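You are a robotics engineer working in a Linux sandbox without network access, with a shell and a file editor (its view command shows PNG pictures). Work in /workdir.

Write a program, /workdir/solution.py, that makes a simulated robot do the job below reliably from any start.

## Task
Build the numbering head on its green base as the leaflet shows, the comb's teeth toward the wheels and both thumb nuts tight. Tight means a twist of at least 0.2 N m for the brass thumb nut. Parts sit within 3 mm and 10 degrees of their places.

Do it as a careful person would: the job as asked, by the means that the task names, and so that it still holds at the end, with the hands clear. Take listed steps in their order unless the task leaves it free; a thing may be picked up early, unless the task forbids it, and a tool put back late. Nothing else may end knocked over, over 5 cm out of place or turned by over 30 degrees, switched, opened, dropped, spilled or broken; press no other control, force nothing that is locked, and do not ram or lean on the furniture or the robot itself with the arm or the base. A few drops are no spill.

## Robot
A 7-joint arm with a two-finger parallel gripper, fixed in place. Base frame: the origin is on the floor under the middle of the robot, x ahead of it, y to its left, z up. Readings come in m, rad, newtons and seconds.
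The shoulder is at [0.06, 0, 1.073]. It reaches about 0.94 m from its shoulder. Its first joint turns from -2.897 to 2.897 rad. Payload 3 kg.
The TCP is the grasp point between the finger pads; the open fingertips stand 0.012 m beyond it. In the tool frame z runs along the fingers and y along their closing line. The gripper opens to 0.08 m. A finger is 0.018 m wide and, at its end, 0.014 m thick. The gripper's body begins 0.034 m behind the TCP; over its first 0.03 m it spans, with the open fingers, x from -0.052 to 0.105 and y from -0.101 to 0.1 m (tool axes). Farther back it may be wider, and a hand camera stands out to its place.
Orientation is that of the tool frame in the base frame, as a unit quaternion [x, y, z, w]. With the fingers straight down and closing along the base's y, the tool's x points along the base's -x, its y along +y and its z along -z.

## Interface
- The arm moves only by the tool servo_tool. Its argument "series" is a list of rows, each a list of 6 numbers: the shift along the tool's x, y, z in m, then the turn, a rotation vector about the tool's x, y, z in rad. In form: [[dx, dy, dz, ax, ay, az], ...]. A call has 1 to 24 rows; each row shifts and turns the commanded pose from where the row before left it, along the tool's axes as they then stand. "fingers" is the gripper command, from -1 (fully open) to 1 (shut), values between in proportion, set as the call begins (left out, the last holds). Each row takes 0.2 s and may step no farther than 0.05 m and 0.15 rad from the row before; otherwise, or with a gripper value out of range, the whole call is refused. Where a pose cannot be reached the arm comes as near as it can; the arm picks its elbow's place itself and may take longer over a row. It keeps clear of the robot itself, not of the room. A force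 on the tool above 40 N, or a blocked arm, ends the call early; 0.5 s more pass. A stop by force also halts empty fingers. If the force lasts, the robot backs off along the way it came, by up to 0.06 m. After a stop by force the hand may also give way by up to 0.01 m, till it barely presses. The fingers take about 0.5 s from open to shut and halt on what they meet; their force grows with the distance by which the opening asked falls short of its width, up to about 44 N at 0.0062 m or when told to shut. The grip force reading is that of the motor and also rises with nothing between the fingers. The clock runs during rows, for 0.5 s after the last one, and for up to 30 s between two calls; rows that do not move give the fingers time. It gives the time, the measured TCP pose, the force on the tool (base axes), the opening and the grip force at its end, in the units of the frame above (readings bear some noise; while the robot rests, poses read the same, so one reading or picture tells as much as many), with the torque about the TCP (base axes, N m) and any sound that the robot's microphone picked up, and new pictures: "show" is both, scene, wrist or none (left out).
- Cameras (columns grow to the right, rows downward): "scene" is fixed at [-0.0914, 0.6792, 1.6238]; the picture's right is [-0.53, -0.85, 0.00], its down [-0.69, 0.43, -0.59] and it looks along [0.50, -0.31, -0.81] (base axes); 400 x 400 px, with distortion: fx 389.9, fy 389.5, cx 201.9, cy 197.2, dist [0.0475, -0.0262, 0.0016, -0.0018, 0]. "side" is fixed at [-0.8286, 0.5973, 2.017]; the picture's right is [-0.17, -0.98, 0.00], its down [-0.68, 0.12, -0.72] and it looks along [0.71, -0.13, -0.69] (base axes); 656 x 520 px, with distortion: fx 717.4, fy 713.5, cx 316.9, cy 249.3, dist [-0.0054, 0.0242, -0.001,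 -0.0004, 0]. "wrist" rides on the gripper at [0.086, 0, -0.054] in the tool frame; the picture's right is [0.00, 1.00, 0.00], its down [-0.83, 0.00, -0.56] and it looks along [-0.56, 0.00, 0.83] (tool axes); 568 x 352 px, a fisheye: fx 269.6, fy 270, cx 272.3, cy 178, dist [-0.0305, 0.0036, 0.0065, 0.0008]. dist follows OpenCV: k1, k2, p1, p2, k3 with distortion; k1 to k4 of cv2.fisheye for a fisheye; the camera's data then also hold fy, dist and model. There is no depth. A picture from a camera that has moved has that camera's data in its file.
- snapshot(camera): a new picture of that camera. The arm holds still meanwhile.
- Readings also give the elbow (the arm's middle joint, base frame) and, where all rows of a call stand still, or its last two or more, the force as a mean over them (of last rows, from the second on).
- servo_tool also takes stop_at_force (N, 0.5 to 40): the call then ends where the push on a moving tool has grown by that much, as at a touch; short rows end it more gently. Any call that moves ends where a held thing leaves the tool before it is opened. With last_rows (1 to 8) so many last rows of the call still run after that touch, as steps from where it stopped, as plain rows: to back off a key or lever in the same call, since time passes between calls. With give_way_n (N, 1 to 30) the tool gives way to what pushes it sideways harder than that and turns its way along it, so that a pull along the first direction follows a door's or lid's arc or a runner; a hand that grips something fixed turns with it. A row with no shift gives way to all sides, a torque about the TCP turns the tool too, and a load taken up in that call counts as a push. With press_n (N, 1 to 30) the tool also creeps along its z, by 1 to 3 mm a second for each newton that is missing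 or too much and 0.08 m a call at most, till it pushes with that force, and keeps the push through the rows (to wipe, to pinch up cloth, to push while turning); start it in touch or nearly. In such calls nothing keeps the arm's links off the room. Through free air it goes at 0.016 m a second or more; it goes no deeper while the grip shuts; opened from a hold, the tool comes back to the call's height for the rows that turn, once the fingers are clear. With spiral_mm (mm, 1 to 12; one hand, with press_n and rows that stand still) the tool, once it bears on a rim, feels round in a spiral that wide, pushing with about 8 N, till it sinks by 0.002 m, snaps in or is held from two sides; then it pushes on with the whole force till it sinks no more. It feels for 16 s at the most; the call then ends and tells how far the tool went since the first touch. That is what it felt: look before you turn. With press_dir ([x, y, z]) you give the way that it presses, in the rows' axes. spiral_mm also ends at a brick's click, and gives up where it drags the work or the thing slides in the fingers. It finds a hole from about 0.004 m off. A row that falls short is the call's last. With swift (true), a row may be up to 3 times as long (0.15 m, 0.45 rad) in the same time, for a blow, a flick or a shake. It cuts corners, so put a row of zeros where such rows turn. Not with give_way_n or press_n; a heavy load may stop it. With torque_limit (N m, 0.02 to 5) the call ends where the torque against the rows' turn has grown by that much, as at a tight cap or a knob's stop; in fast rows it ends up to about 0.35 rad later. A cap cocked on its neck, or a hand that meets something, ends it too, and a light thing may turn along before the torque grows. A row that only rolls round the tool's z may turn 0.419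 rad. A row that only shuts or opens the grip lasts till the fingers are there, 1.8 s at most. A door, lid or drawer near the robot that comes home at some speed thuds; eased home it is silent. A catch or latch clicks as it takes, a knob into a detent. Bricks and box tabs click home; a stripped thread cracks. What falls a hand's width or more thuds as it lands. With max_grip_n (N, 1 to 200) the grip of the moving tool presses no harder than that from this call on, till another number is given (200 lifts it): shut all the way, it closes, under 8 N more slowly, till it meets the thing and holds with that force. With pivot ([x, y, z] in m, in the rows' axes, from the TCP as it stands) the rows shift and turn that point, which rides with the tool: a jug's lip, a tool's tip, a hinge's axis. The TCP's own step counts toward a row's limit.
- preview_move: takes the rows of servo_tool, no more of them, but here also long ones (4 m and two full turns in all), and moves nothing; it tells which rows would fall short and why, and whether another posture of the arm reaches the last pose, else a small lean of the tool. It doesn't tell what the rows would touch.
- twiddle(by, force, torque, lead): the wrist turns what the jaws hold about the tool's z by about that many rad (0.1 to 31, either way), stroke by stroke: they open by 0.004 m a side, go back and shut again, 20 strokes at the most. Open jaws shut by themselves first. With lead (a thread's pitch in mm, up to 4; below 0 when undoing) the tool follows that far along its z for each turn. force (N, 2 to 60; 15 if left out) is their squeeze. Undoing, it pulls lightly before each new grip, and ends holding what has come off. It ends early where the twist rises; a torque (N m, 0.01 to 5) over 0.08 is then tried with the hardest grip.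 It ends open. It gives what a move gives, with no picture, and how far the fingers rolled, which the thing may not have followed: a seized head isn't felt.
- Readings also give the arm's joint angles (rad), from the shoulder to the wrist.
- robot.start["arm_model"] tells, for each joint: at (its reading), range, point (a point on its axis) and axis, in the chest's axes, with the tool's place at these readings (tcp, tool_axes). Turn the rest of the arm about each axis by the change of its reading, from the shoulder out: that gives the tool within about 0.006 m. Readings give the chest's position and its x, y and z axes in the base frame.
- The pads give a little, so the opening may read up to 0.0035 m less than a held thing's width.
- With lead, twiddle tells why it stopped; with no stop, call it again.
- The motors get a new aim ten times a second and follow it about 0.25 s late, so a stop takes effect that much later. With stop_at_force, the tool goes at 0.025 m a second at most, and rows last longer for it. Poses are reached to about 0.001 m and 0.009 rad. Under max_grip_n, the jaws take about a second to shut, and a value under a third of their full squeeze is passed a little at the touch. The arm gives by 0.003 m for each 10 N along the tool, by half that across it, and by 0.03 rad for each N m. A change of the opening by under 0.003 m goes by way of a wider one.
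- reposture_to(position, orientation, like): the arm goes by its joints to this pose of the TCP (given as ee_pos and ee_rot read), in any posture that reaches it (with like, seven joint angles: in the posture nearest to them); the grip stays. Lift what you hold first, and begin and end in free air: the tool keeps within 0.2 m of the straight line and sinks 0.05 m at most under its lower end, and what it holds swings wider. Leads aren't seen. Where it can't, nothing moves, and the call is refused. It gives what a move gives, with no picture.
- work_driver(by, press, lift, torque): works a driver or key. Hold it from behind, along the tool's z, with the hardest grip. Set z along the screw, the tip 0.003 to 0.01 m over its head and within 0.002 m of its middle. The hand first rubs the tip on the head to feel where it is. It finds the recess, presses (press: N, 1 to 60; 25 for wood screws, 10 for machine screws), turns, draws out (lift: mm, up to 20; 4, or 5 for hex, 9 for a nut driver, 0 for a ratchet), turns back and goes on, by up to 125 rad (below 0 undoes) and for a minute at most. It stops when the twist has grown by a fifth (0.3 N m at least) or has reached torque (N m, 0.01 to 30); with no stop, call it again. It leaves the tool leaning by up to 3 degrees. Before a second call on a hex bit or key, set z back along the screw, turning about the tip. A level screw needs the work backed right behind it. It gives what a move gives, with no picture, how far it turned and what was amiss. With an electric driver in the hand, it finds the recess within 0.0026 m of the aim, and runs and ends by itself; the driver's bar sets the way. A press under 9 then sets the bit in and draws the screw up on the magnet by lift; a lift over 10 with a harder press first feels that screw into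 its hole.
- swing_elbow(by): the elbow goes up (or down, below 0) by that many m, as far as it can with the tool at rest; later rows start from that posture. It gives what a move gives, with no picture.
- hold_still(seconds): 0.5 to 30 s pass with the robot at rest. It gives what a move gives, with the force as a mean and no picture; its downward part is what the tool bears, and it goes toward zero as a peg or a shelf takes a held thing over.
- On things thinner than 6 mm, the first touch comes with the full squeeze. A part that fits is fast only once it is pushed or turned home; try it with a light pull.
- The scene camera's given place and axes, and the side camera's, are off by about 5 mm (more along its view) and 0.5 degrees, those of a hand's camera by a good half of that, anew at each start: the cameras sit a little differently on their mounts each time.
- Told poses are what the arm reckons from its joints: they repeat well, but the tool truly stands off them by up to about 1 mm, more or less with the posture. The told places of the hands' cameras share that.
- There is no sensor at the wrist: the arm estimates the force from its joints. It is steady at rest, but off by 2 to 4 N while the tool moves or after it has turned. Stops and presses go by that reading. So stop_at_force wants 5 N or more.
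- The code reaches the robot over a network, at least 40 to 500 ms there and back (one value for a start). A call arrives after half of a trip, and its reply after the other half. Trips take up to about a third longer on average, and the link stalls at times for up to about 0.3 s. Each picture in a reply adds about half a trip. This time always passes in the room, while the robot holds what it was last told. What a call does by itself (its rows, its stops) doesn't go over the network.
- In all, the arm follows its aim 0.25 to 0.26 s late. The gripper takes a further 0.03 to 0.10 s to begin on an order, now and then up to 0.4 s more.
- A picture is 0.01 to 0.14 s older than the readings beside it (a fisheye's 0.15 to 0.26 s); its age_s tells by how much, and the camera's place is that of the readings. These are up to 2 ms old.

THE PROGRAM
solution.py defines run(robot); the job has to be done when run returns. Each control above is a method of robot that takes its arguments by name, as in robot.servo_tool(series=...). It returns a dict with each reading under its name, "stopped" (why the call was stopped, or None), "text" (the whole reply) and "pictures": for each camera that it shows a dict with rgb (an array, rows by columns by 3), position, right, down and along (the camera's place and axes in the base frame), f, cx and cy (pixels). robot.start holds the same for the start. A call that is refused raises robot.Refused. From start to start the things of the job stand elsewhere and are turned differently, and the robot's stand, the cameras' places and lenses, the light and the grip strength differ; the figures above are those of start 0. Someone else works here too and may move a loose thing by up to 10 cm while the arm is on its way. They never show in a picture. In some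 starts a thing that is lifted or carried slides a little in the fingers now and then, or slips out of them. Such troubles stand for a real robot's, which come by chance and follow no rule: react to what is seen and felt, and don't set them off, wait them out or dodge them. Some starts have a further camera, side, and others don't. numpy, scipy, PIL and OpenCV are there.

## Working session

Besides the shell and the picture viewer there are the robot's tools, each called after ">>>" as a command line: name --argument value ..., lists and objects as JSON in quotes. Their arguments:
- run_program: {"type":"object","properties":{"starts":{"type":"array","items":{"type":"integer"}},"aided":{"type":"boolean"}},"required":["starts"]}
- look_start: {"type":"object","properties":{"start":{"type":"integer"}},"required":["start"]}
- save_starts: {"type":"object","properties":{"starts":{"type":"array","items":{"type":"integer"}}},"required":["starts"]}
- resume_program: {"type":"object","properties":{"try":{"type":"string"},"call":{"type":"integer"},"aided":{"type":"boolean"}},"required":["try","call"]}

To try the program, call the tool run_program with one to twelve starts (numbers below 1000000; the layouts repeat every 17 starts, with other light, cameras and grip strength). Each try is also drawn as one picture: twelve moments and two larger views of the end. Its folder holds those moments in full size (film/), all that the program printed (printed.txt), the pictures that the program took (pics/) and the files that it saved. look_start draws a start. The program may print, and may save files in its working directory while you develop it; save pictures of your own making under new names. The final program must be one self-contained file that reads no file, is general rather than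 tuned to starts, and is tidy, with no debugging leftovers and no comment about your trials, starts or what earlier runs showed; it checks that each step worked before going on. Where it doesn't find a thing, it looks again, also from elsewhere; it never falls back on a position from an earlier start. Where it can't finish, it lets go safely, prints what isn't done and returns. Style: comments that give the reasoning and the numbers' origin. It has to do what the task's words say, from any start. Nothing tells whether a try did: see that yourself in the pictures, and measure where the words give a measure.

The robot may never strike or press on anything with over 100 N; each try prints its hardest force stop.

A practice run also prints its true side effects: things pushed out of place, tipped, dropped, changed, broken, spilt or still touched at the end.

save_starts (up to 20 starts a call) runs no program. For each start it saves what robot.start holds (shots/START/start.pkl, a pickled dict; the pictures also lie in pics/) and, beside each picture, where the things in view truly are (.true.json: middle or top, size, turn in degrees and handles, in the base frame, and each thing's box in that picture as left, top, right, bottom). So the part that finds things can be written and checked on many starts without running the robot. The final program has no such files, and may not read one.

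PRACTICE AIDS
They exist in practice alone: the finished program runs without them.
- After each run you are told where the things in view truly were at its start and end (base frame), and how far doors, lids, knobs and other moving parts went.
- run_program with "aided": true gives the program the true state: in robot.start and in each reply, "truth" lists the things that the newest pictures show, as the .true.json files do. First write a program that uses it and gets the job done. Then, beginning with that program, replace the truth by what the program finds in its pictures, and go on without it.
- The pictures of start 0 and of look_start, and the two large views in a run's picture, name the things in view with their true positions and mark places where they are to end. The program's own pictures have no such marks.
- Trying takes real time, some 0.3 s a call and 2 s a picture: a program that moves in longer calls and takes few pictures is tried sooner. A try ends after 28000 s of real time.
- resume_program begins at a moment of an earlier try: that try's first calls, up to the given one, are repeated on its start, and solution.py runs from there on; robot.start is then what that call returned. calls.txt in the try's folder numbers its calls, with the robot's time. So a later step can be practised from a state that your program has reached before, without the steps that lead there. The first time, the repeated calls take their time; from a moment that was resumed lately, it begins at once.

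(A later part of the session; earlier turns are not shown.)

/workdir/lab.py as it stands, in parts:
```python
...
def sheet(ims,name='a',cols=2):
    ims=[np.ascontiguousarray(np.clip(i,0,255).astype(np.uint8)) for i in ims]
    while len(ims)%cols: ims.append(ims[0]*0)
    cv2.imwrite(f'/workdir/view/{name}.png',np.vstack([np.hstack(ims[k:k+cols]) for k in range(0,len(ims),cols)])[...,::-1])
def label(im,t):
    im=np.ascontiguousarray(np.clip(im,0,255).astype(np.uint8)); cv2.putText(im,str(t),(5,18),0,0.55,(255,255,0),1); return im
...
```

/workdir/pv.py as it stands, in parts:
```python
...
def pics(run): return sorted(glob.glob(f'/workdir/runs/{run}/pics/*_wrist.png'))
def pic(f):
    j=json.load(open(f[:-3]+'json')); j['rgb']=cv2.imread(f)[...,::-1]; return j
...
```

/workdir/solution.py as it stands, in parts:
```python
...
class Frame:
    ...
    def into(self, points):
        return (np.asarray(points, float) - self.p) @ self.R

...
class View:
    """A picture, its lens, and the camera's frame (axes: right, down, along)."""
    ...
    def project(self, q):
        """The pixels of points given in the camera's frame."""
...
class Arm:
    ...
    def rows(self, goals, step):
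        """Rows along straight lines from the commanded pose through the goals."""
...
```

>>> run_program --starts '[1015,1016,1017,1018,1019,1020,1021,1022,1023,1024,1025,1026]'

```text
start 1015: the program ran to its end; ended at 888 s after 366 calls; force stops 0; side effects: none; picture: runs/036_start1015/film.png
truly, at the start (base frame, m): black ratchet middle [0.332, 0.259, 0.763], turned -51.0 degrees; steel number wheel middle [0.143, 0.645, 0.765], turned -41.0 degrees; black ratchet middle [0.373, 0.209, 0.763], turned -38.0 degrees; steel number wheel middle [0.196, 0.599, 0.765], turned 31.0 degrees; black ratchet middle [0.413, 0.16, 0.763], turned -25.0 degrees; steel number wheel middle [0.249, 0.554, 0.765], turned 103.0 degrees; black ratchet middle [0.381, 0.299, 0.763], turned -12.0 degrees; steel number wheel middle [0.188, 0.698, 0.765], turned 175.0 degrees; black ratchet middle [0.422, 0.25, 0.763], turned 1.0 degrees; steel number wheel middle [0.294, 0.607, 0.765], turned -113.0 degrees; brass letter wheel middle [0.241, 0.653, 0.765], turned -41.0 degrees; blue pawl comb middle [0.083, 0.544, 0.775], turned 69.0 degrees; brass sleeve middle [0.418, 0.619, 0.775], turned -16.0 degrees; red top plate middle [0.589, 0.286, 0.759], turned -60.0 degrees; brass thumb nut middle [0.56, 0.43, 0.747], turned 33.0 degrees; brass thumb nut middle [0.754, 0.342, 0.747], turned 45.0 degrees
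truly, at the end (base frame, m): black ratchet middle [0.401, 0.429, 0.772], turned -32.0 degrees; steel number wheel middle [0.402, 0.429, 0.802], turned -59.0 degrees; black ratchet middle [0.402, 0.43, 0.784], turned 19.0 degrees; steel number wheel middle [0.402, 0.43, 0.79], turned 17.0 degrees; black ratchet middle [0.402, 0.43, 0.796], turned 50.0 degrees; steel number wheel middle [0.402, 0.43, 0.778], turned 89.0 degrees; black ratchet middle [0.402, 0.43, 0.808], turned 19.0 degrees; steel number wheel middle [0.402, 0.429, 0.826], turned 160.0 degrees; black ratchet middle [0.402, 0.43, 0.82], turned 54.0 degrees; steel number wheel middle [0.402, 0.429, 0.814], turned -128.0 degrees; brass letter wheel middle [0.402, 0.429, 0.833], turned -40.0 degrees; blue pawl comb middle [0.376, 0.455, 0.805], turned -45.0 degrees; brass sleeve middle [0.432, 0.4, 0.805], turned 31.0 degrees; red top plate middle [0.402, 0.43, 0.843], turned 135.0 degrees; brass thumb nut middle [0.432, 0.399, 0.853], turned 164.0 degrees; brass thumb nut middle [0.371, 0.46, 0.853], turned 126.0 degrees
The numbering head is built and both thumb nuts are tight.

start 1016: the program ran to its end; ended at 781 s after 331 calls; force stops 0; side effects: none; picture: runs/036_start1016/film.png
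truly, at the start (base frame, m): black ratchet middle [0.414, 0.239, 0.763], turned -33.0 degrees; steel number wheel middle [0.105, 0.704, 0.765], turned -73.0 degrees; black ratchet middle [0.467, 0.204, 0.763], turned -20.0 degrees; steel number wheel middle [0.125, 0.637, 0.765], turned -1.0 degrees; black ratchet middle [0.521, 0.168, 0.763], turned -7.0 degrees; steel number wheel middle [0.146, 0.57, 0.765], turned 71.0 degrees; black ratchet middle [0.449, 0.292, 0.763], turned 6.0 degrees; steel number wheel middle [0.172, 0.725, 0.765], turned 143.0 degrees; black ratchet middle [0.503, 0.257, 0.763], turned 19.0 degrees; steel number wheel middle [0.213, 0.591, 0.765], turned -145.0 degrees; brass letter wheel middle [0.192, 0.658, 0.765], turned -73.0 degrees; blue pawl comb middle [0.393, 0.697, 0.775], turned -22.0 degrees; brass sleeve middle [0.276, 0.534, 0.775], turned 62.0 degrees; red top plate middle [0.58, 0.37, 0.759], turned -84.0 degrees; brass thumb nut middle [0.649, 0.158, 0.747], turned -124.0 degrees; brass thumb nut middle [0.402, 0.347, 0.747], turned 69.0 degrees
truly, at the end (base frame, m): black ratchet middle [0.401, 0.5, 0.772], turned 20.0 degrees; steel number wheel middle [0.402, 0.5, 0.814], turned -71.0 degrees; black ratchet middle [0.402, 0.5, 0.784], turned 49.0 degrees; steel number wheel middle [0.402, 0.5, 0.802], turned 3.0 degrees; black ratchet middle [0.402, 0.5, 0.808], turned 49.0 degrees; steel number wheel middle [0.402, 0.5, 0.778], turned 74.0 degrees; black ratchet middle [0.402, 0.5, 0.796], turned 56.0 degrees; steel number wheel middle [0.401, 0.5, 0.826], turned 145.0 degrees; black ratchet middle [0.401, 0.5, 0.82], turned 88.0 degrees; steel number wheel middle [0.401, 0.5, 0.79], turned -160.0 degrees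; brass letter wheel middle [0.402, 0.5, 0.833], turned -69.0 degrees; blue pawl comb middle [0.376, 0.527, 0.805], turned -45.0 degrees; brass sleeve middle [0.432, 0.471, 0.805], turned 140.0 degrees; red top plate middle [0.402, 0.5, 0.843], turned -45.0 degrees; brass thumb nut middle [0.371, 0.531, 0.853], turned 37.0 degrees; brass thumb nut middle [0.432, 0.47, 0.853], turned 170.0 degrees
The numbering head is built and both thumb nuts are tight.

start 1017: the program ran to its end; ended at 774 s after 323 calls; force stops 0; side effects: none; picture: runs/036_start1017/film.png
truly, at the start (base frame, m): black ratchet middle [0.397, 0.353, 0.763], turned -39.0 degrees; steel number wheel middle [0.022, 0.679, 0.765], turned -39.0 degrees; black ratchet middle [0.446, 0.313, 0.763], turned -26.0 degrees; steel number wheel middle [0.076, 0.635, 0.765], turned 33.0 degrees; black ratchet middle [0.496, 0.273, 0.763], turned -13.0 degrees; steel number wheel middle [0.131, 0.591, 0.765], turned 105.0 degrees; black ratchet middle [0.437, 0.403, 0.763], turned 0.0 degrees; steel number wheel middle [0.066, 0.733, 0.765], turned 177.0 degrees; black ratchet middle [0.487, 0.363, 0.763], turned 13.0 degrees; steel number wheel middle [0.175, 0.645, 0.765], turned -111.0 degrees; brass letter wheel middle [0.121, 0.689, 0.765], turned -39.0 degrees; blue pawl comb middle [0.276, 0.695, 0.775], turned 56.0 degrees; brass sleeve middle [0.386, 0.718, 0.775], turned -151.0 degrees; red top plate middle [0.546, 0.454, 0.759], turned -42.0 degrees; brass thumb nut middle [0.43, 0.659, 0.747], turned 146.0 degrees; brass thumb nut middle [0.585, 0.262, 0.747], turned 161.0 degrees
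truly, at the end (base frame, m): black ratchet middle [0.33, 0.571, 0.772], turned -42.0 degrees; steel number wheel middle [0.331, 0.571, 0.814], turned -54.0 degrees; black ratchet middle [0.331, 0.571, 0.784], turned 19.0 degrees; steel number wheel middle [0.331, 0.571, 0.79], turned 18.0 degrees; black ratchet middle [0.331, 0.571, 0.796], turned 49.0 degrees; steel number wheel middle [0.331, 0.571, 0.778], turned 90.0 degrees; black ratchet middle [0.331, 0.571, 0.808], turned 56.0 degrees; steel number wheel middle [0.331, 0.571, 0.826], turned 177.0 degrees; black ratchet middle [0.331, 0.571, 0.82], turned 53.0 degrees; steel number wheel middle [0.33, 0.571, 0.802], turned -51.0 degrees; brass letter wheel middle [0.331, 0.571, 0.834], turned -54.0 degrees; blue pawl comb middle [0.305, 0.598, 0.805], turned -46.0 degrees; brass sleeve middle [0.361, 0.541, 0.805], turned -90.0 degrees; red top plate middle [0.331, 0.571, 0.843], turned 135.0 degrees; brass thumb nut middle [0.301, 0.602, 0.853], turned -101.0 degrees; brass thumb nut middle [0.361, 0.541, 0.853], turned -37.0 degrees
The numbering head is built and both thumb nuts are tight.

start 1018: the program ran to its end; ended at 851 s after 358 calls; force stops 0; side effects: none; picture: runs/036_start1018/film.png
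truly, at the start (base frame, m): black ratchet middle [0.499, 0.358, 0.763], turned -73.0 degrees; steel number wheel middle [0.136, 0.727, 0.765], turned -48.0 degrees; black ratchet middle [0.517, 0.297, 0.763], turned -60.0 degrees; steel number wheel middle [0.183, 0.675, 0.765], turned 24.0 degrees; black ratchet middle [0.536, 0.236, 0.763], turned -47.0 degrees; steel number wheel middle [0.229, 0.623, 0.765], turned 96.0 degrees; black ratchet middle [0.56, 0.377, 0.763], turned -34.0 degrees; steel number wheel middle [0.188, 0.774, 0.765], turned 168.0 degrees; black ratchet middle [0.579, 0.316, 0.763], turned -21.0 degrees; steel number wheel middle [0.282, 0.669, 0.765], turned -120.0 degrees; brass letter wheel middle [0.235, 0.722, 0.765], turned -48.0 degrees; blue pawl comb middle [0.168, 0.53, 0.775], turned -9.0 degrees; brass sleeve middle [0.339, 0.84, 0.775], turned -153.0 degrees; red top plate middle [0.648, 0.434, 0.759], turned -51.0 degrees; brass thumb nut middle [0.826, 0.26, 0.747], turned -76.0 degrees; brass thumb nut middle [0.721, 0.33, 0.747], turned -121.0 degrees
truly, at the end (base frame, m): black ratchet middle [0.437, 0.535, 0.796], turned -17.0 degrees; steel number wheel middle [0.437, 0.535, 0.814], turned -64.0 degrees; black ratchet middle [0.437, 0.536, 0.784], turned -17.0 degrees; steel number wheel middle [0.437, 0.535, 0.79], turned 24.0 degrees; black ratchet middle [0.437, 0.536, 0.772], turned 15.0 degrees; steel number wheel middle [0.437, 0.536, 0.778], turned 98.0 degrees; black ratchet middle [0.437, 0.535, 0.82], turned 19.0 degrees; steel number wheel middle [0.437, 0.535, 0.826], turned -177.0 degrees; black ratchet middle [0.437, 0.535, 0.808], turned 20.0 degrees; steel number wheel middle [0.437, 0.536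, 0.802], turned -120.0 degrees; brass letter wheel middle [0.437, 0.536, 0.834], turned -48.0 degrees; blue pawl comb middle [0.411, 0.563, 0.805], turned -45.0 degrees; brass sleeve middle [0.467, 0.505, 0.805], turned -109.0 degrees; red top plate middle [0.437, 0.536, 0.843], turned 134.0 degrees; brass thumb nut middle [0.406, 0.566, 0.853], turned 112.0 degrees; brass thumb nut middle [0.467, 0.505, 0.853], turned 11.0 degrees
The numbering head is built and both thumb nuts are tight.

start 1019: the program ran to its end; ended at 1005 s after 357 calls; force stops 0; side effects: none; picture: runs/036_start1019/film.png
truly, at the start (base frame, m): black ratchet middle [0.5, 0.148, 0.763], turned -36.0 degrees; steel number wheel middle [0.13, 0.519, 0.765], turned -36.0 degrees; black ratchet middle [0.552, 0.11, 0.763], turned -23.0 degrees; steel number wheel middle [0.186, 0.479, 0.765], turned 36.0 degrees; black ratchet middle [0.603, 0.072, 0.763], turned -10.0 degrees; steel number wheel middle [0.243, 0.438, 0.765], turned 108.0 degrees; black ratchet middle [0.538, 0.2, 0.763], turned 3.0 degrees; steel number wheel middle [0.17, 0.576, 0.765], turned -180.0 degrees; black ratchet middle [0.59, 0.162, 0.763], turned 16.0 degrees; steel number wheel middle [0.284, 0.495, 0.765], turned -108.0 degrees; brass letter wheel middle [0.227, 0.535, 0.765], turned -36.0 degrees; blue pawl comb middle [0.293, 0.733, 0.775], turned 159.0 degrees; brass sleeve middle [0.281, 0.622, 0.775], turned -99.0 degrees; red top plate middle [0.638, 0.297, 0.759], turned -37.0 degrees; brass thumb nut middle [0.367, 0.276, 0.747], turned -60.0 degrees; brass thumb nut middle [0.521, 0.023, 0.747], turned 29.0 degrees
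truly, at the end (base frame, m): black ratchet middle [0.438, 0.395, 0.772], turned -55.0 degrees; steel number wheel middle [0.437, 0.395, 0.802], turned -51.0 degrees; black ratchet middle [0.437, 0.395, 0.784], turned 49.0 degrees; steel number wheel middle [0.437, 0.394, 0.79], turned 22.0 degrees; black ratchet middle [0.437, 0.394, 0.808], turned 49.0 degrees; steel number wheel middle [0.437, 0.394, 0.778], turned 93.0 degrees; black ratchet middle [0.436, 0.394, 0.796], turned -21.0 degrees; steel number wheel middle [0.437, 0.394, 0.826], turned 149.0 degrees; black ratchet middle [0.437, 0.394, 0.82], turned 85.0 degrees; steel number wheel middle [0.437, 0.394, 0.814], turned 20.0 degrees; brass letter wheel middle [0.437, 0.394, 0.833], turned -35.0 degrees; blue pawl comb middle [0.411, 0.421, 0.805], turned -45.0 degrees; brass sleeve middle [0.468, 0.364, 0.805], turned 157.0 degrees; red top plate middle [0.438, 0.395, 0.843], turned 135.0 degrees; brass thumb nut middle [0.467, 0.364, 0.853], turned 71.0 degrees; brass thumb nut middle [0.407, 0.425, 0.853], turned -145.0 degrees
steel wheel: it slipped out of the fingers
thumb nut: it slipped out of the fingers
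The numbering head is built and both thumb nuts are tight.

start 1020: the program ran to its end; ended at 1013 s after 404 calls; force stops 0; side effects: none; picture: runs/036_start1020/film.png
truly, at the start (base frame, m): black ratchet middle [0.469, 0.184, 0.763], turned -34.0 degrees; steel number wheel middle [0.115, 0.501, 0.765], turned -22.0 degrees; black ratchet middle [0.522, 0.148, 0.763], turned -21.0 degrees; steel number wheel middle [0.18, 0.475, 0.765], turned 50.0 degrees; black ratchet middle [0.575, 0.111, 0.763], turned -8.0 degrees; steel number wheel middle [0.245, 0.449, 0.765], turned 122.0 degrees; black ratchet middle [0.505, 0.236, 0.763], turned 5.0 degrees; steel number wheel middle [0.141, 0.566, 0.765], turned -166.0 degrees; black ratchet middle [0.558, 0.2, 0.763], turned 18.0 degrees; steel number wheel middle [0.271, 0.514, 0.765], turned -94.0 degrees; brass letter wheel middle [0.206, 0.54, 0.765], turned -22.0 degrees; blue pawl comb middle [0.425, 0.75, 0.775], turned 95.0 degrees; brass sleeve middle [0.361, 0.338, 0.775], turned 53.0 degrees; red top plate middle [0.619, 0.317, 0.759], turned -53.0 degrees; brass thumb nut middle [0.478, 0.072, 0.747], turned -31.0 degrees; brass thumb nut middle [0.698, 0.245, 0.747], turned -7.0 degrees
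truly, at the end (base frame, m): black ratchet middle [0.437, 0.394, 0.772], turned -56.0 degrees; steel number wheel middle [0.437, 0.394, 0.79], turned -37.0 degrees; black ratchet middle [0.436, 0.393, 0.784], turned 51.0 degrees; steel number wheel middle [0.437, 0.394, 0.778], turned 20.0 degrees; black ratchet middle [0.437, 0.394, 0.808], turned 48.0 degrees; steel number wheel middle [0.437, 0.393, 0.826], turned 0.0 degrees; black ratchet middle [0.437, 0.394, 0.796], turned -19.0 degrees; steel number wheel middle [0.437, 0.393, 0.814], turned 164.0 degrees; black ratchet middle [0.437, 0.394, 0.82], turned 84.0 degrees; steel number wheel middle [0.437, 0.393, 0.802], turned -124.0 degrees; brass letter wheel middle [0.437, 0.393, 0.833], turned -22.0 degrees; blue pawl comb middle [0.41, 0.42, 0.805], turned -45.0 degrees; brass sleeve middle [0.467, 0.363, 0.805], turned -6.0 degrees; red top plate middle [0.436, 0.393, 0.843], turned -45.0 degrees; brass thumb nut middle [0.467, 0.363, 0.853], turned 130.0 degrees; brass thumb nut middle [0.407, 0.424, 0.853], turned 150.0 degrees
steel wheel: it slipped out of the fingers
thumb nut: it slipped out of the fingers
The numbering head is built and both thumb nuts are tight.

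start 1021: the program ran to its end; ended at 872 s after 333 calls; force stops 0; side effects: none; picture: runs/036_start1021/film.png
truly, at the start (base frame, m): black ratchet middle [0.356, 0.367, 0.763], turned -55.0 degrees; steel number wheel middle [0.07, 0.82, 0.765], turned -76.0 degrees; black ratchet middle [0.393, 0.315, 0.763], turned -42.0 degrees; steel number wheel middle [0.088, 0.752, 0.765], turned -4.0 degrees; black ratchet middle [0.43, 0.262, 0.763], turned -29.0 degrees; steel number wheel middle [0.105, 0.684, 0.765], turned 68.0 degrees; black ratchet middle [0.409, 0.404, 0.763], turned -16.0 degrees; steel number wheel middle [0.138, 0.837, 0.765], turned 140.0 degrees; black ratchet middle [0.446, 0.352, 0.763], turned -3.0 degrees; steel number wheel middle [0.173, 0.701, 0.765], turned -148.0 degrees; brass letter wheel middle [0.155, 0.769, 0.765], turned -76.0 degrees; blue pawl comb middle [0.423, 0.623, 0.775], turned 56.0 degrees; brass sleeve middle [0.231, 0.51, 0.775], turned -111.0 degrees; red top plate middle [0.528, 0.437, 0.759], turned -42.0 degrees; brass thumb nut middle [0.631, 0.477, 0.747], turned -35.0 degrees; brass thumb nut middle [0.486, 0.596, 0.747], turned 133.0 degrees
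truly, at the end (base frame, m): black ratchet middle [0.331, 0.571, 0.796], turned -18.0 degrees; steel number wheel middle [0.331, 0.571, 0.814], turned -61.0 degrees; black ratchet middle [0.33, 0.571, 0.784], turned -17.0 degrees; steel number wheel middle [0.331, 0.571, 0.802], turned -4.0 degrees; black ratchet middle [0.331, 0.571, 0.772], turned 19.0 degrees; steel number wheel middle [0.331, 0.571, 0.778], turned 68.0 degrees; black ratchet middle [0.33, 0.571, 0.82], turned 19.0 degrees; steel number wheel middle [0.331, 0.57, 0.826], turned 170.0 degrees; black ratchet middle [0.331, 0.57, 0.808], turned 56.0 degrees; steel number wheel middle [0.331, 0.57, 0.79], turned -148.0 degrees; brass letter wheel middle [0.331, 0.57, 0.833], turned -91.0 degrees; blue pawl comb middle [0.305, 0.597, 0.805], turned -45.0 degrees; brass sleeve middle [0.362, 0.54, 0.805], turned -82.0 degrees; red top plate middle [0.33, 0.571, 0.843], turned 135.0 degrees; brass thumb nut middle [0.3, 0.601, 0.853], turned 107.0 degrees; brass thumb nut middle [0.361, 0.54, 0.853], turned -100.0 degrees
The numbering head is built and both thumb nuts are tight.

start 1022: the program ran to its end; ended at 819 s after 323 calls; force stops 0; side effects: none; picture: runs/036_start1022/film.png
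truly, at the start (base frame, m): black ratchet middle [0.53, 0.225, 0.763], turned -24.0 degrees; steel number wheel middle [0.257, 0.595, 0.765], turned -47.0 degrees; black ratchet middle [0.589, 0.198, 0.763], turned -11.0 degrees; steel number wheel middle [0.305, 0.544, 0.765], turned 25.0 degrees; black ratchet middle [0.647, 0.172, 0.763], turned 2.0 degrees; steel number wheel middle [0.353, 0.493, 0.765], turned 97.0 degrees; black ratchet middle [0.557, 0.283, 0.763], turned 15.0 degrees; steel number wheel middle [0.308, 0.643, 0.765], turned 169.0 degrees; black ratchet middle [0.615, 0.256, 0.763], turned 28.0 degrees; steel number wheel middle [0.404, 0.541, 0.765], turned -119.0 degrees; brass letter wheel middle [0.356, 0.592, 0.765], turned -47.0 degrees; blue pawl comb middle [0.159, 0.6, 0.775], turned -13.0 degrees; brass sleeve middle [0.474, 0.602, 0.775], turned 5.0 degrees; red top plate middle [0.692, 0.376, 0.759], turned -32.0 degrees; brass thumb nut middle [0.775, 0.402, 0.747], turned 156.0 degrees; brass thumb nut middle [0.695, 0.101, 0.747], turned 21.0 degrees
truly, at the end (base frame, m): black ratchet middle [0.507, 0.465, 0.772], turned 49.0 degrees; steel number wheel middle [0.507, 0.465, 0.802], turned -17.0 degrees; black ratchet middle [0.508, 0.465, 0.784], turned 50.0 degrees; steel number wheel middle [0.507, 0.465, 0.79], turned 25.0 degrees; black ratchet middle [0.507, 0.465, 0.82], turned -19.0 degrees; steel number wheel middle [0.507, 0.465, 0.778], turned 97.0 degrees; black ratchet middle [0.507, 0.465, 0.796], turned -19.0 degrees; steel number wheel middle [0.507, 0.465, 0.826], turned 169.0 degrees; black ratchet middle [0.508, 0.466, 0.808], turned 85.0 degrees; steel number wheel middle [0.507, 0.465, 0.814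], turned -44.0 degrees; brass letter wheel middle [0.507, 0.465, 0.833], turned -17.0 degrees; blue pawl comb middle [0.481, 0.491, 0.805], turned -45.0 degrees; brass sleeve middle [0.538, 0.434, 0.805], turned -85.0 degrees; red top plate middle [0.507, 0.465, 0.843], turned 135.0 degrees; brass thumb nut middle [0.477, 0.495, 0.853], turned -54.0 degrees; brass thumb nut middle [0.538, 0.435, 0.853], turned -152.0 degrees
The numbering head is built and both thumb nuts are tight.

start 1023: the program ran to its end; ended at 788 s after 322 calls; force stops 0; side effects: none; picture: runs/036_start1023/film.png
truly, at the start (base frame, m): black ratchet middle [0.491, 0.319, 0.763], turned -45.0 degrees; steel number wheel middle [0.192, 0.772, 0.765], turned -51.0 degrees; black ratchet middle [0.536, 0.274, 0.763], turned -32.0 degrees; steel number wheel middle [0.236, 0.717, 0.765], turned 21.0 degrees; black ratchet middle [0.582, 0.229, 0.763], turned -19.0 degrees; steel number wheel middle [0.28, 0.662, 0.765], turned 93.0 degrees; black ratchet middle [0.536, 0.364, 0.763], turned -6.0 degrees; steel number wheel middle [0.247, 0.815, 0.765], turned 165.0 degrees; black ratchet middle [0.582, 0.319, 0.763], turned 7.0 degrees; steel number wheel middle [0.334, 0.706, 0.765], turned -123.0 degrees; brass letter wheel middle [0.291, 0.761, 0.765], turned -51.0 degrees; blue pawl comb middle [0.48, 0.657, 0.775], turned 142.0 degrees; brass sleeve middle [0.113, 0.714, 0.775], turned -13.0 degrees; red top plate middle [0.653, 0.401, 0.759], turned -29.0 degrees; brass thumb nut middle [0.528, 0.158, 0.747], turned -17.0 degrees; brass thumb nut middle [0.818, 0.392, 0.747], turned -128.0 degrees
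truly, at the end (base frame, m): black ratchet middle [0.437, 0.536, 0.772], turned 13.0 degrees; steel number wheel middle [0.437, 0.535, 0.814], turned -37.0 degrees; black ratchet middle [0.438, 0.535, 0.784], turned 19.0 degrees; steel number wheel middle [0.437, 0.536, 0.79], turned 20.0 degrees; black ratchet middle [0.437, 0.535, 0.796], turned 49.0 degrees; steel number wheel middle [0.437, 0.536, 0.778], turned 93.0 degrees; black ratchet middle [0.437, 0.535, 0.808], turned 54.0 degrees; steel number wheel middle [0.437, 0.535, 0.826], turned -165.0 degrees; black ratchet middle [0.437, 0.535, 0.82], turned 55.0 degrees; steel number wheel middle [0.437, 0.535, 0.802], turned -124.0 degrees; brass letter wheel middle [0.437, 0.535, 0.834], turned -52.0 degrees; blue pawl comb middle [0.411, 0.562, 0.805], turned -45.0 degrees; brass sleeve middle [0.467, 0.505, 0.805], turned 0.0 degrees; red top plate middle [0.436, 0.536, 0.843], turned 135.0 degrees; brass thumb nut middle [0.467, 0.505, 0.853], turned 167.0 degrees; brass thumb nut middle [0.407, 0.566, 0.853], turned 31.0 degrees
The numbering head is built and both thumb nuts are tight.

start 1024: the program ran to its end; ended at 867 s after 377 calls; force stops 0; side effects: none; picture: runs/036_start1024/film.png
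truly, at the start (base frame, m): black ratchet middle [0.53, 0.256, 0.763], turned -24.0 degrees; steel number wheel middle [0.278, 0.747, 0.765], turned -73.0 degrees; black ratchet middle [0.589, 0.23, 0.763], turned -11.0 degrees; steel number wheel middle [0.299, 0.681, 0.765], turned -1.0 degrees; black ratchet middle [0.647, 0.205, 0.763], turned 2.0 degrees; steel number wheel middle [0.32, 0.614, 0.765], turned 71.0 degrees; black ratchet middle [0.556, 0.315, 0.763], turned 15.0 degrees; steel number wheel middle [0.345, 0.768, 0.765], turned 143.0 degrees; black ratchet middle [0.614, 0.289, 0.763], turned 28.0 degrees; steel number wheel middle [0.387, 0.635, 0.765], turned -145.0 degrees; brass letter wheel middle [0.366, 0.701, 0.765], turned -73.0 degrees; blue pawl comb middle [0.529, 0.607, 0.775], turned -51.0 degrees; brass sleeve middle [0.159, 0.612, 0.775], turned 44.0 degrees; red top plate middle [0.662, 0.423, 0.759], turned -47.0 degrees; brass thumb nut middle [0.707, 0.465, 0.747], turned 163.0 degrees; brass thumb nut middle [0.793, 0.431, 0.747], turned 75.0 degrees
truly, at the end (base frame, m): black ratchet middle [0.472, 0.501, 0.772], turned 19.0 degrees; steel number wheel middle [0.472, 0.5, 0.814], turned -70.0 degrees; black ratchet middle [0.472, 0.5, 0.784], turned 51.0 degrees; steel number wheel middle [0.472, 0.5, 0.802], turned 2.0 degrees; black ratchet middle [0.473, 0.501, 0.808], turned 55.0 degrees; steel number wheel middle [0.473, 0.501, 0.778], turned 86.0 degrees; black ratchet middle [0.473, 0.5, 0.796], turned 57.0 degrees; steel number wheel middle [0.472, 0.5, 0.826], turned 161.0 degrees; black ratchet middle [0.472, 0.5, 0.82], turned 85.0 degrees; steel number wheel middle [0.473, 0.501, 0.79], turned -140.0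 degrees; brass letter wheel middle [0.472, 0.501, 0.833], turned -58.0 degrees; blue pawl comb middle [0.447, 0.527, 0.805], turned -45.0 degrees; brass sleeve middle [0.502, 0.47, 0.805], turned 75.0 degrees; red top plate middle [0.473, 0.5, 0.843], turned 135.0 degrees; brass thumb nut middle [0.503, 0.47, 0.853], turned -33.0 degrees; brass thumb nut middle [0.442, 0.531, 0.853], turned -135.0 degrees
steel wheel: it slipped out of the fingers
The numbering head is built and both thumb nuts are tight.

start 1025: the program ran to its end; ended at 859 s after 327 calls; force stops 0; side effects: none; picture: runs/036_start1025/film.png
truly, at the start (base frame, m): black ratchet middle [0.372, 0.334, 0.763], turned -49.0 degrees; steel number wheel middle [0.022, 0.629, 0.765], turned -22.0 degrees; black ratchet middle [0.414, 0.286, 0.763], turned -36.0 degrees; steel number wheel middle [0.087, 0.603, 0.765], turned 50.0 degrees; black ratchet middle [0.456, 0.238, 0.763], turned -23.0 degrees; steel number wheel middle [0.152, 0.577, 0.765], turned 122.0 degrees; black ratchet middle [0.42, 0.376, 0.763], turned -10.0 degrees; steel number wheel middle [0.048, 0.694, 0.765], turned -166.0 degrees; black ratchet middle [0.462, 0.328, 0.763], turned 3.0 degrees; steel number wheel middle [0.178, 0.642, 0.765], turned -94.0 degrees; brass letter wheel middle [0.113, 0.668, 0.765], turned -22.0 degrees; blue pawl comb middle [0.374, 0.592, 0.775], turned -128.0 degrees; brass sleeve middle [0.305, 0.662, 0.775], turned 134.0 degrees; red top plate middle [0.551, 0.405, 0.759], turned -45.0 degrees; brass thumb nut middle [0.605, 0.241, 0.747], turned 39.0 degrees; brass thumb nut middle [0.646, 0.469, 0.747], turned -171.0 degrees
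truly, at the end (base frame, m): black ratchet middle [0.331, 0.501, 0.784], turned -17.0 degrees; steel number wheel middle [0.331, 0.501, 0.802], turned -37.0 degrees; black ratchet middle [0.331, 0.5, 0.772], turned 20.0 degrees; steel number wheel middle [0.331, 0.5, 0.79], turned 20.0 degrees; black ratchet middle [0.331, 0.5, 0.796], turned 20.0 degrees; steel number wheel middle [0.331, 0.5, 0.778], turned 93.0 degrees; black ratchet middle [0.331, 0.501, 0.82], turned -27.0 degrees; steel number wheel middle [0.331, 0.5, 0.826], turned 164.0 degrees; black ratchet middle [0.331, 0.501, 0.808], turned 56.0 degrees; steel number wheel middle [0.331, 0.5, 0.814], turned -124.0 degrees; brass letter wheel middle [0.331, 0.501, 0.833], turned -37.0 degrees; blue pawl comb middle [0.306, 0.527, 0.805], turned -45.0 degrees; brass sleeve middle [0.362, 0.47, 0.805], turned 166.0 degrees; red top plate middle [0.331, 0.501, 0.843], turned 135.0 degrees; brass thumb nut middle [0.361, 0.47, 0.853], turned -159.0 degrees; brass thumb nut middle [0.301, 0.531, 0.853], turned -58.0 degrees
The numbering head is built and both thumb nuts are tight.

start 1026: the program ran to its end; ended at 899 s after 351 calls; force stops 0; side effects: none; picture: runs/036_start1026/film.png
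truly, at the start (base frame, m): black ratchet middle [0.492, 0.289, 0.763], turned -48.0 degrees; steel number wheel middle [0.219, 0.695, 0.765], turned -51.0 degrees; black ratchet middle [0.535, 0.241, 0.763], turned -35.0 degrees; steel number wheel middle [0.263, 0.64, 0.765], turned 21.0 degrees; black ratchet middle [0.578, 0.194, 0.763], turned -22.0 degrees; steel number wheel middle [0.306, 0.585, 0.765], turned 93.0 degrees; black ratchet middle [0.539, 0.332, 0.763], turned -9.0 degrees; steel number wheel middle [0.274, 0.738, 0.765], turned 165.0 degrees; black ratchet middle [0.582, 0.284, 0.763], turned 4.0 degrees; steel number wheel middle [0.361, 0.629, 0.765], turned -123.0 degrees; brass letter wheel middle [0.317, 0.684, 0.765], turned -51.0 degrees; blue pawl comb middle [0.176, 0.754, 0.775], turned 12.0 degrees; brass sleeve middle [0.485, 0.633, 0.775], turned 87.0 degrees; red top plate middle [0.673, 0.386, 0.759], turned -78.0 degrees; brass thumb nut middle [0.54, 0.102, 0.747], turned -176.0 degrees; brass thumb nut middle [0.389, 0.239, 0.747], turned 159.0 degrees
truly, at the end (base frame, m): black ratchet middle [0.437, 0.465, 0.772], turned 13.0 degrees; steel number wheel middle [0.437, 0.465, 0.814], turned -82.0 degrees; black ratchet middle [0.437, 0.465, 0.784], turned 22.0 degrees; steel number wheel middle [0.437, 0.465, 0.79], turned 21.0 degrees; black ratchet middle [0.437, 0.466, 0.796], turned 49.0 degrees; steel number wheel middle [0.438, 0.465, 0.778], turned 93.0 degrees; black ratchet middle [0.437, 0.466, 0.808], turned 49.0 degrees; steel number wheel middle [0.438, 0.465, 0.826], turned 105.0 degrees; black ratchet middle [0.437, 0.465, 0.82], turned 55.0 degrees; steel number wheel middle [0.437, 0.466, 0.802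], turned -124.0 degrees; brass letter wheel middle [0.437, 0.466, 0.833], turned -51.0 degrees; blue pawl comb middle [0.411, 0.492, 0.805], turned -45.0 degrees; brass sleeve middle [0.468, 0.435, 0.805], turned 143.0 degrees; red top plate middle [0.437, 0.466, 0.843], turned -45.0 degrees; brass thumb nut middle [0.407, 0.496, 0.853], turned -13.0 degrees; brass thumb nut middle [0.468, 0.435, 0.853], turned -45.0 degrees
The numbering head is built and both thumb nuts are tight.
```

View /workdir/runs/036_start1020/film.png

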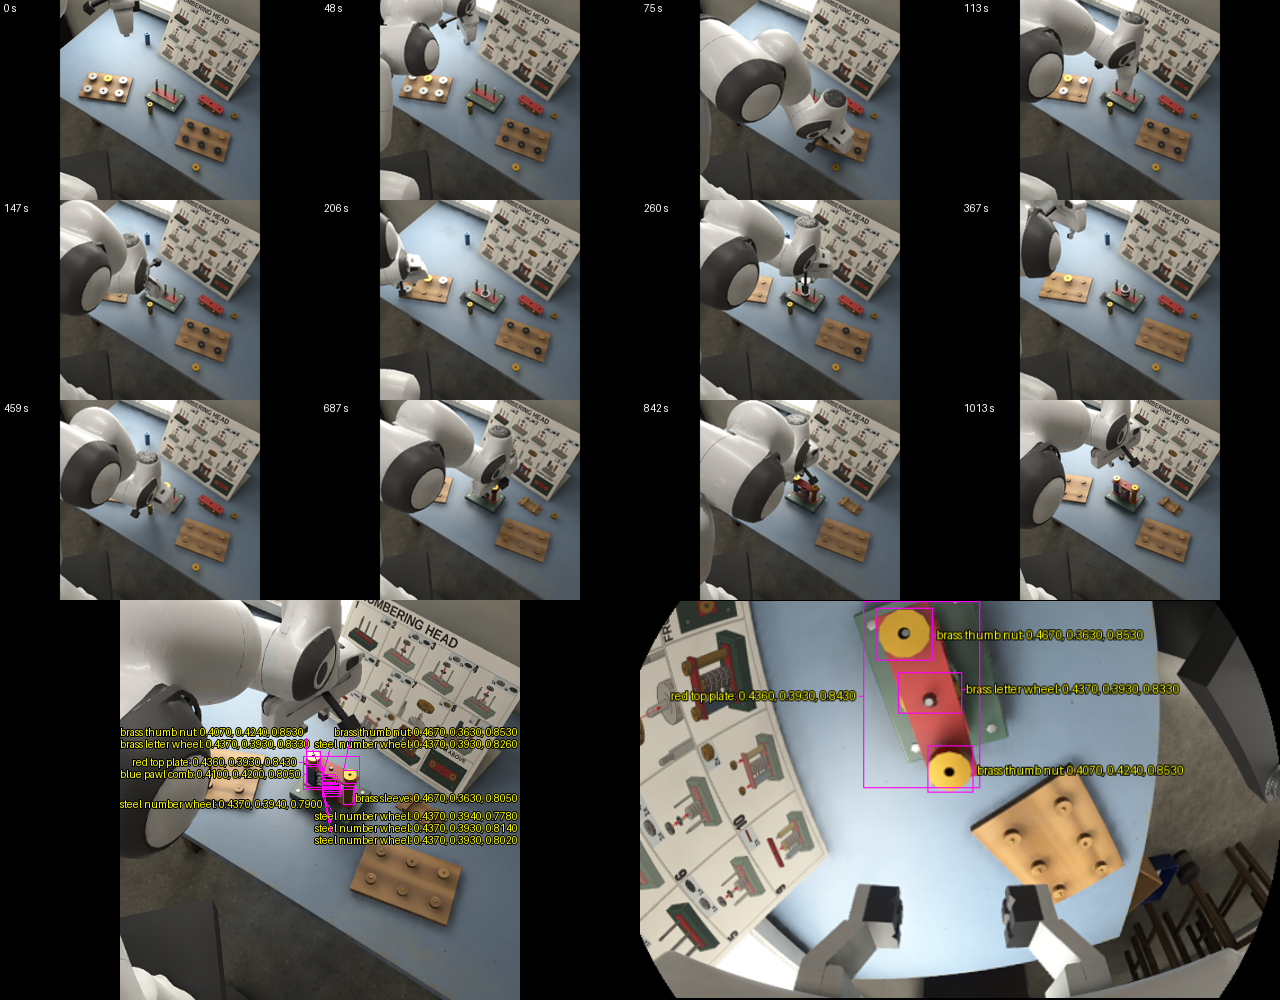

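>>> run_program --starts '[1027,1028,1029,1030,1031]'

```text
start 1027: the program ran to its end; ended at 825 s after 316 calls; force stops 0; side effects: none; picture: runs/037_start1027/film.png
truly, at the start (base frame, m): black ratchet middle [0.403, -0.017, 0.763], turned -107.0 degrees; steel number wheel middle [0.486, 0.421, 0.765], turned -80.0 degrees; black ratchet middle [0.384, -0.079, 0.763], turned -94.0 degrees; steel number wheel middle [0.499, 0.352, 0.765], turned -8.0 degrees; black ratchet middle [0.365, -0.14, 0.763], turned -81.0 degrees; steel number wheel middle [0.511, 0.284, 0.765], turned 64.0 degrees; black ratchet middle [0.465, -0.037, 0.763], turned -68.0 degrees; steel number wheel middle [0.555, 0.434, 0.765], turned 136.0 degrees; black ratchet middle [0.445, -0.098, 0.763], turned -55.0 degrees; steel number wheel middle [0.58, 0.296, 0.765], turned -152.0 degrees; brass letter wheel middle [0.568, 0.365, 0.765], turned -80.0 degrees; blue pawl comb middle [0.711, 0.131, 0.775], turned -77.0 degrees; brass sleeve middle [0.394, 0.438, 0.775], turned -171.0 degrees; red top plate middle [0.579, -0.097, 0.759], turned -94.0 degrees; brass thumb nut middle [0.669, -0.055, 0.747], turned -89.0 degrees; brass thumb nut middle [0.48, -0.306, 0.747], turned -1.0 degrees
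truly, at the end (base frame, m): black ratchet middle [0.538, 0.12, 0.796], turned -76.0 degrees; steel number wheel middle [0.537, 0.119, 0.814], turned -91.0 degrees; black ratchet middle [0.538, 0.12, 0.772], turned -20.0 degrees; steel number wheel middle [0.537, 0.12, 0.79], turned -24.0 degrees; black ratchet middle [0.537, 0.119, 0.784], turned -27.0 degrees; steel number wheel middle [0.538, 0.119, 0.778], turned 49.0 degrees; black ratchet middle [0.537, 0.12, 0.82], turned -27.0 degrees; steel number wheel middle [0.537, 0.12, 0.826], turned 135.0 degrees; steel number wheel middle [0.537, 0.119, 0.802], turned -167.0 degrees; brass letter wheel middle [0.537, 0.12, 0.833], turned -80.0 degrees; blue pawl comb middle [0.538, 0.157, 0.805], turned -91.0 degrees; brass sleeve middle [0.537, 0.076, 0.805], turned -172.0 degrees; red top plate middle [0.538, 0.12, 0.843], turned 89.0 degrees; brass thumb nut middle [0.538, 0.163, 0.853], turned 82.0 degrees; brass thumb nut middle [0.537, 0.077, 0.853], turned 166.0 degrees; numbering head base middle [0.537, 0.12, 0.797], turned -91.0 degrees
black ratchet: it slipped out of the fingers
The numbering head is built and both thumb nuts are tight.

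start 1028: the program ran to its end; ended at 845 s after 329 calls; force stops 0; side effects: none; picture: runs/037_start1028/film.png
truly, at the start (base frame, m): black ratchet middle [0.389, 0.228, 0.763], turned -48.0 degrees; steel number wheel middle [0.062, 0.616, 0.765], turned -55.0 degrees; black ratchet middle [0.431, 0.181, 0.763], turned -35.0 degrees; steel number wheel middle [0.103, 0.559, 0.765], turned 17.0 degrees; black ratchet middle [0.474, 0.133, 0.763], turned -22.0 degrees; steel number wheel middle [0.143, 0.502, 0.765], turned 89.0 degrees; black ratchet middle [0.436, 0.271, 0.763], turned -9.0 degrees; steel number wheel middle [0.119, 0.657, 0.765], turned 161.0 degrees; black ratchet middle [0.479, 0.224, 0.763], turned 4.0 degrees; steel number wheel middle [0.2, 0.542, 0.765], turned -127.0 degrees; brass letter wheel middle [0.16, 0.599, 0.765], turned -55.0 degrees; blue pawl comb middle [0.19, 0.717, 0.775], turned 170.0 degrees; brass sleeve middle [0.196, 0.412, 0.775], turned -3.0 degrees; red top plate middle [0.492, 0.367, 0.759], turned -59.0 degrees; brass thumb nut middle [0.333, 0.162, 0.747], turned -82.0 degrees; brass thumb nut middle [0.649, 0.291, 0.747], turned 77.0 degrees
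truly, at the end (base frame, m): black ratchet middle [0.331, 0.43, 0.772], turned 14.0 degrees; steel number wheel middle [0.33, 0.429, 0.814], turned -69.0 degrees; black ratchet middle [0.331, 0.43, 0.784], turned 19.0 degrees; steel number wheel middle [0.331, 0.43, 0.802], turned 2.0 degrees; black ratchet middle [0.331, 0.43, 0.796], turned 50.0 degrees; steel number wheel middle [0.331, 0.43, 0.778], turned 89.0 degrees; black ratchet middle [0.331, 0.429, 0.808], turned 50.0 degrees; steel number wheel middle [0.331, 0.429, 0.826], turned 161.0 degrees; black ratchet middle [0.331, 0.429, 0.82], turned 56.0 degrees; steel number wheel middle [0.331, 0.43, 0.79], turned -127.0 degrees; brass letter wheel middle [0.331, 0.429, 0.833], turned -55.0 degrees; blue pawl comb middle [0.305, 0.456, 0.805], turned -45.0 degrees; brass sleeve middle [0.362, 0.399, 0.805], turned 43.0 degrees; red top plate middle [0.331, 0.431, 0.843], turned 135.0 degrees; brass thumb nut middle [0.361, 0.4, 0.853], turned 76.0 degrees; brass thumb nut middle [0.301, 0.46, 0.853], turned -108.0 degrees
The numbering head is built and both thumb nuts are tight.

start 1029: the program ran to its end; ended at 764 s after 305 calls; force stops 0; side effects: none; picture: runs/037_start1029/film.png
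truly, at the start (base frame, m): black ratchet middle [0.227, 0.279, 0.763], turned -43.0 degrees; steel number wheel middle [-0.052, 0.585, 0.765], turned -31.0 degrees; black ratchet middle [0.274, 0.235, 0.763], turned -30.0 degrees; steel number wheel middle [0.008, 0.549, 0.765], turned 41.0 degrees; black ratchet middle [0.32, 0.191, 0.763], turned -17.0 degrees; steel number wheel middle [0.068, 0.513, 0.765], turned 113.0 degrees; black ratchet middle [0.271, 0.326, 0.763], turned -4.0 degrees; steel number wheel middle [-0.017, 0.645, 0.765], turned -175.0 degrees; black ratchet middle [0.318, 0.282, 0.763], turned 9.0 degrees; steel number wheel middle [0.104, 0.573, 0.765], turned -103.0 degrees; brass letter wheel middle [0.044, 0.609, 0.765], turned -31.0 degrees; blue pawl comb middle [0.339, 0.567, 0.775], turned 52.0 degrees; brass sleeve middle [0.236, 0.691, 0.775], turned -90.0 degrees; red top plate middle [0.449, 0.441, 0.759], turned -72.0 degrees; brass thumb nut middle [0.587, 0.205, 0.747], turned -144.0 degrees; brass thumb nut middle [0.546, 0.374, 0.747], turned -109.0 degrees
truly, at the end (base frame, m): black ratchet middle [0.26, 0.501, 0.796], turned -48.0 degrees; steel number wheel middle [0.26, 0.5, 0.814], turned -61.0 degrees; black ratchet middle [0.26, 0.501, 0.772], turned 20.0 degrees; steel number wheel middle [0.26, 0.5, 0.79], turned 26.0 degrees; black ratchet middle [0.26, 0.501, 0.784], turned 19.0 degrees; steel number wheel middle [0.26, 0.5, 0.778], turned 98.0 degrees; black ratchet middle [0.26, 0.501, 0.82], turned 13.0 degrees; steel number wheel middle [0.26, 0.5, 0.826], turned 170.0 degrees; steel number wheel middle [0.26, 0.5, 0.802], turned -118.0 degrees; brass letter wheel middle [0.26, 0.501, 0.833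], turned -46.0 degrees; blue pawl comb middle [0.234, 0.527, 0.805], turned -46.0 degrees; brass sleeve middle [0.29, 0.469, 0.805], turned -52.0 degrees; red top plate middle [0.26, 0.501, 0.843], turned -45.0 degrees; brass thumb nut middle [0.291, 0.47, 0.853], turned 36.0 degrees; brass thumb nut middle [0.23, 0.531, 0.853], turned 74.0 degrees; numbering head base middle [0.26, 0.501, 0.797], turned -45.0 degrees
The numbering head is built and both thumb nuts are tight.

start 1030: the program ran to its end; ended at 847 s after 326 calls; force stops 0; side effects: none; picture: runs/037_start1030/film.png
truly, at the start (base frame, m): black ratchet middle [0.296, 0.221, 0.763], turned -45.0 degrees; steel number wheel middle [0.061, 0.582, 0.765], turned -74.0 degrees; black ratchet middle [0.34, 0.175, 0.763], turned -32.0 degrees; steel number wheel middle [0.08, 0.515, 0.765], turned -2.0 degrees; black ratchet middle [0.385, 0.129, 0.763], turned -19.0 degrees; steel number wheel middle [0.1, 0.448, 0.765], turned 70.0 degrees; black ratchet middle [0.341, 0.266, 0.763], turned -6.0 degrees; steel number wheel middle [0.128, 0.602, 0.765], turned 142.0 degrees; black ratchet middle [0.386, 0.22, 0.763], turned 7.0 degrees; steel number wheel middle [0.167, 0.467, 0.765], turned -146.0 degrees; brass letter wheel middle [0.148, 0.535, 0.765], turned -74.0 degrees; blue pawl comb middle [0.391, 0.67, 0.775], turned -137.0 degrees; brass sleeve middle [0.338, 0.523, 0.775], turned -47.0 degrees; red top plate middle [0.546, 0.324, 0.759], turned -69.0 degrees; brass thumb nut middle [0.611, 0.155, 0.747], turned -98.0 degrees; brass thumb nut middle [0.546, 0.141, 0.747], turned 80.0 degrees
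truly, at the end (base frame, m): black ratchet middle [0.366, 0.395, 0.772], turned -33.0 degrees; steel number wheel middle [0.366, 0.394, 0.814], turned -69.0 degrees; black ratchet middle [0.366, 0.395, 0.784], turned 19.0 degrees; steel number wheel middle [0.366, 0.394, 0.802], turned 3.0 degrees; black ratchet middle [0.366, 0.395, 0.796], turned 49.0 degrees; steel number wheel middle [0.366, 0.394, 0.778], turned 75.0 degrees; black ratchet middle [0.366, 0.394, 0.808], turned 21.0 degrees; steel number wheel middle [0.366, 0.394, 0.826], turned 143.0 degrees; black ratchet middle [0.366, 0.394, 0.82], turned 55.0 degrees; steel number wheel middle [0.365, 0.394, 0.79], turned -141.0 degrees; brass letter wheel middle [0.366, 0.394, 0.833], turned -73.0 degrees; blue pawl comb middle [0.34, 0.421, 0.805], turned -45.0 degrees; brass sleeve middle [0.397, 0.364, 0.805], turned 8.0 degrees; red top plate middle [0.366, 0.395, 0.843], turned -45.0 degrees; brass thumb nut middle [0.335, 0.425, 0.853], turned 82.0 degrees; brass thumb nut middle [0.396, 0.364, 0.853], turned -98.0 degrees
The numbering head is built and both thumb nuts are tight.

start 1031: the program ran to its end; ended at 893 s after 348 calls; force stops 0; side effects: none; picture: runs/037_start1031/film.png
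truly, at the start (base frame, m): black ratchet middle [0.428, 0.215, 0.763], turned -56.0 degrees; steel number wheel middle [0.18, 0.676, 0.765], turned -62.0 degrees; black ratchet middle [0.463, 0.161, 0.763], turned -43.0 degrees; steel number wheel middle [0.214, 0.615, 0.765], turned 10.0 degrees; black ratchet middle [0.499, 0.108, 0.763], turned -30.0 degrees; steel number wheel middle [0.247, 0.553, 0.765], turned 82.0 degrees; black ratchet middle [0.481, 0.25, 0.763], turned -17.0 degrees; steel number wheel middle [0.242, 0.71, 0.765], turned 154.0 degrees; black ratchet middle [0.516, 0.197, 0.763], turned -4.0 degrees; steel number wheel middle [0.308, 0.586, 0.765], turned -134.0 degrees; brass letter wheel middle [0.275, 0.648, 0.765], turned -62.0 degrees; blue pawl comb middle [0.124, 0.449, 0.775], turned 27.0 degrees; brass sleeve middle [0.486, 0.495, 0.775], turned 135.0 degrees; red top plate middle [0.567, 0.284, 0.759], turned -41.0 degrees; brass thumb nut middle [0.282, 0.288, 0.747], turned -147.0 degrees; brass thumb nut middle [0.641, 0.094, 0.747], turned 57.0 degrees
truly, at the end (base frame, m): black ratchet middle [0.402, 0.43, 0.772], turned -17.0 degrees; steel number wheel middle [0.402, 0.429, 0.814], turned -62.0 degrees; black ratchet middle [0.402, 0.429, 0.784], turned 13.0 degrees; steel number wheel middle [0.402, 0.429, 0.79], turned 10.0 degrees; black ratchet middle [0.401, 0.43, 0.796], turned 48.0 degrees; steel number wheel middle [0.402, 0.43, 0.778], turned 82.0 degrees; black ratchet middle [0.402, 0.429, 0.808], turned 47.0 degrees; steel number wheel middle [0.402, 0.429, 0.826], turned 154.0 degrees; black ratchet middle [0.402, 0.43, 0.82], turned 53.0 degrees; steel number wheel middle [0.402, 0.43, 0.802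], turned -119.0 degrees; brass letter wheel middle [0.402, 0.429, 0.833], turned -62.0 degrees; blue pawl comb middle [0.376, 0.455, 0.805], turned -45.0 degrees; brass sleeve middle [0.432, 0.4, 0.805], turned 150.0 degrees; red top plate middle [0.402, 0.43, 0.843], turned 135.0 degrees; brass thumb nut middle [0.432, 0.399, 0.853], turned -15.0 degrees; brass thumb nut middle [0.371, 0.46, 0.853], turned -133.0 degrees
The numbering head is built and both thumb nuts are tight.
```

```bash
cd /workdir; cmp solution.py runs/037_start1031/solution.py && cmp solution.py runs/036_start1015/solution.py && echo same; grep -n -i -E "#DEV|truth|pickle|open\(|start [0-9]|trial" solution.py
cat > g15.py <<'E'
from pv import *
ims=[]
for run,c in (('037_start1027',(0.5375,0.12,0.803)),('037_start1029',(0.26,0.5005,0.803))):
    c=np.array(c); rows=[]
    F=pics(run)
    for f in F[len(F)*2//3:]:
        v=View(pic(f)); d=v.eye.p-c; px=v.project(v.eye.into(c))
        if 50<px[0]<520 and 45<px[1]<290 and np.linalg.norm(d)<0.3: rows.append((d[2]/np.linalg.norm(d),f,v,px))
    for _,f,v,px in sorted(rows,key=first)[:3]:
        M=np.float32([[4,0,(55-px[0])*4],[0,4,(55-px[1])*4]])
        im=cv2.warpAffine(v.rgb,M,(440,440),flags=cv2.INTER_CUBIC)
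        ims.append(label(255*(np.clip(im,0,255)/255)**0.7,run[9:]+' '+f[-13:-10]))
sheet(ims,cols=3)
E
python3 g15.py
```

```text
same
```

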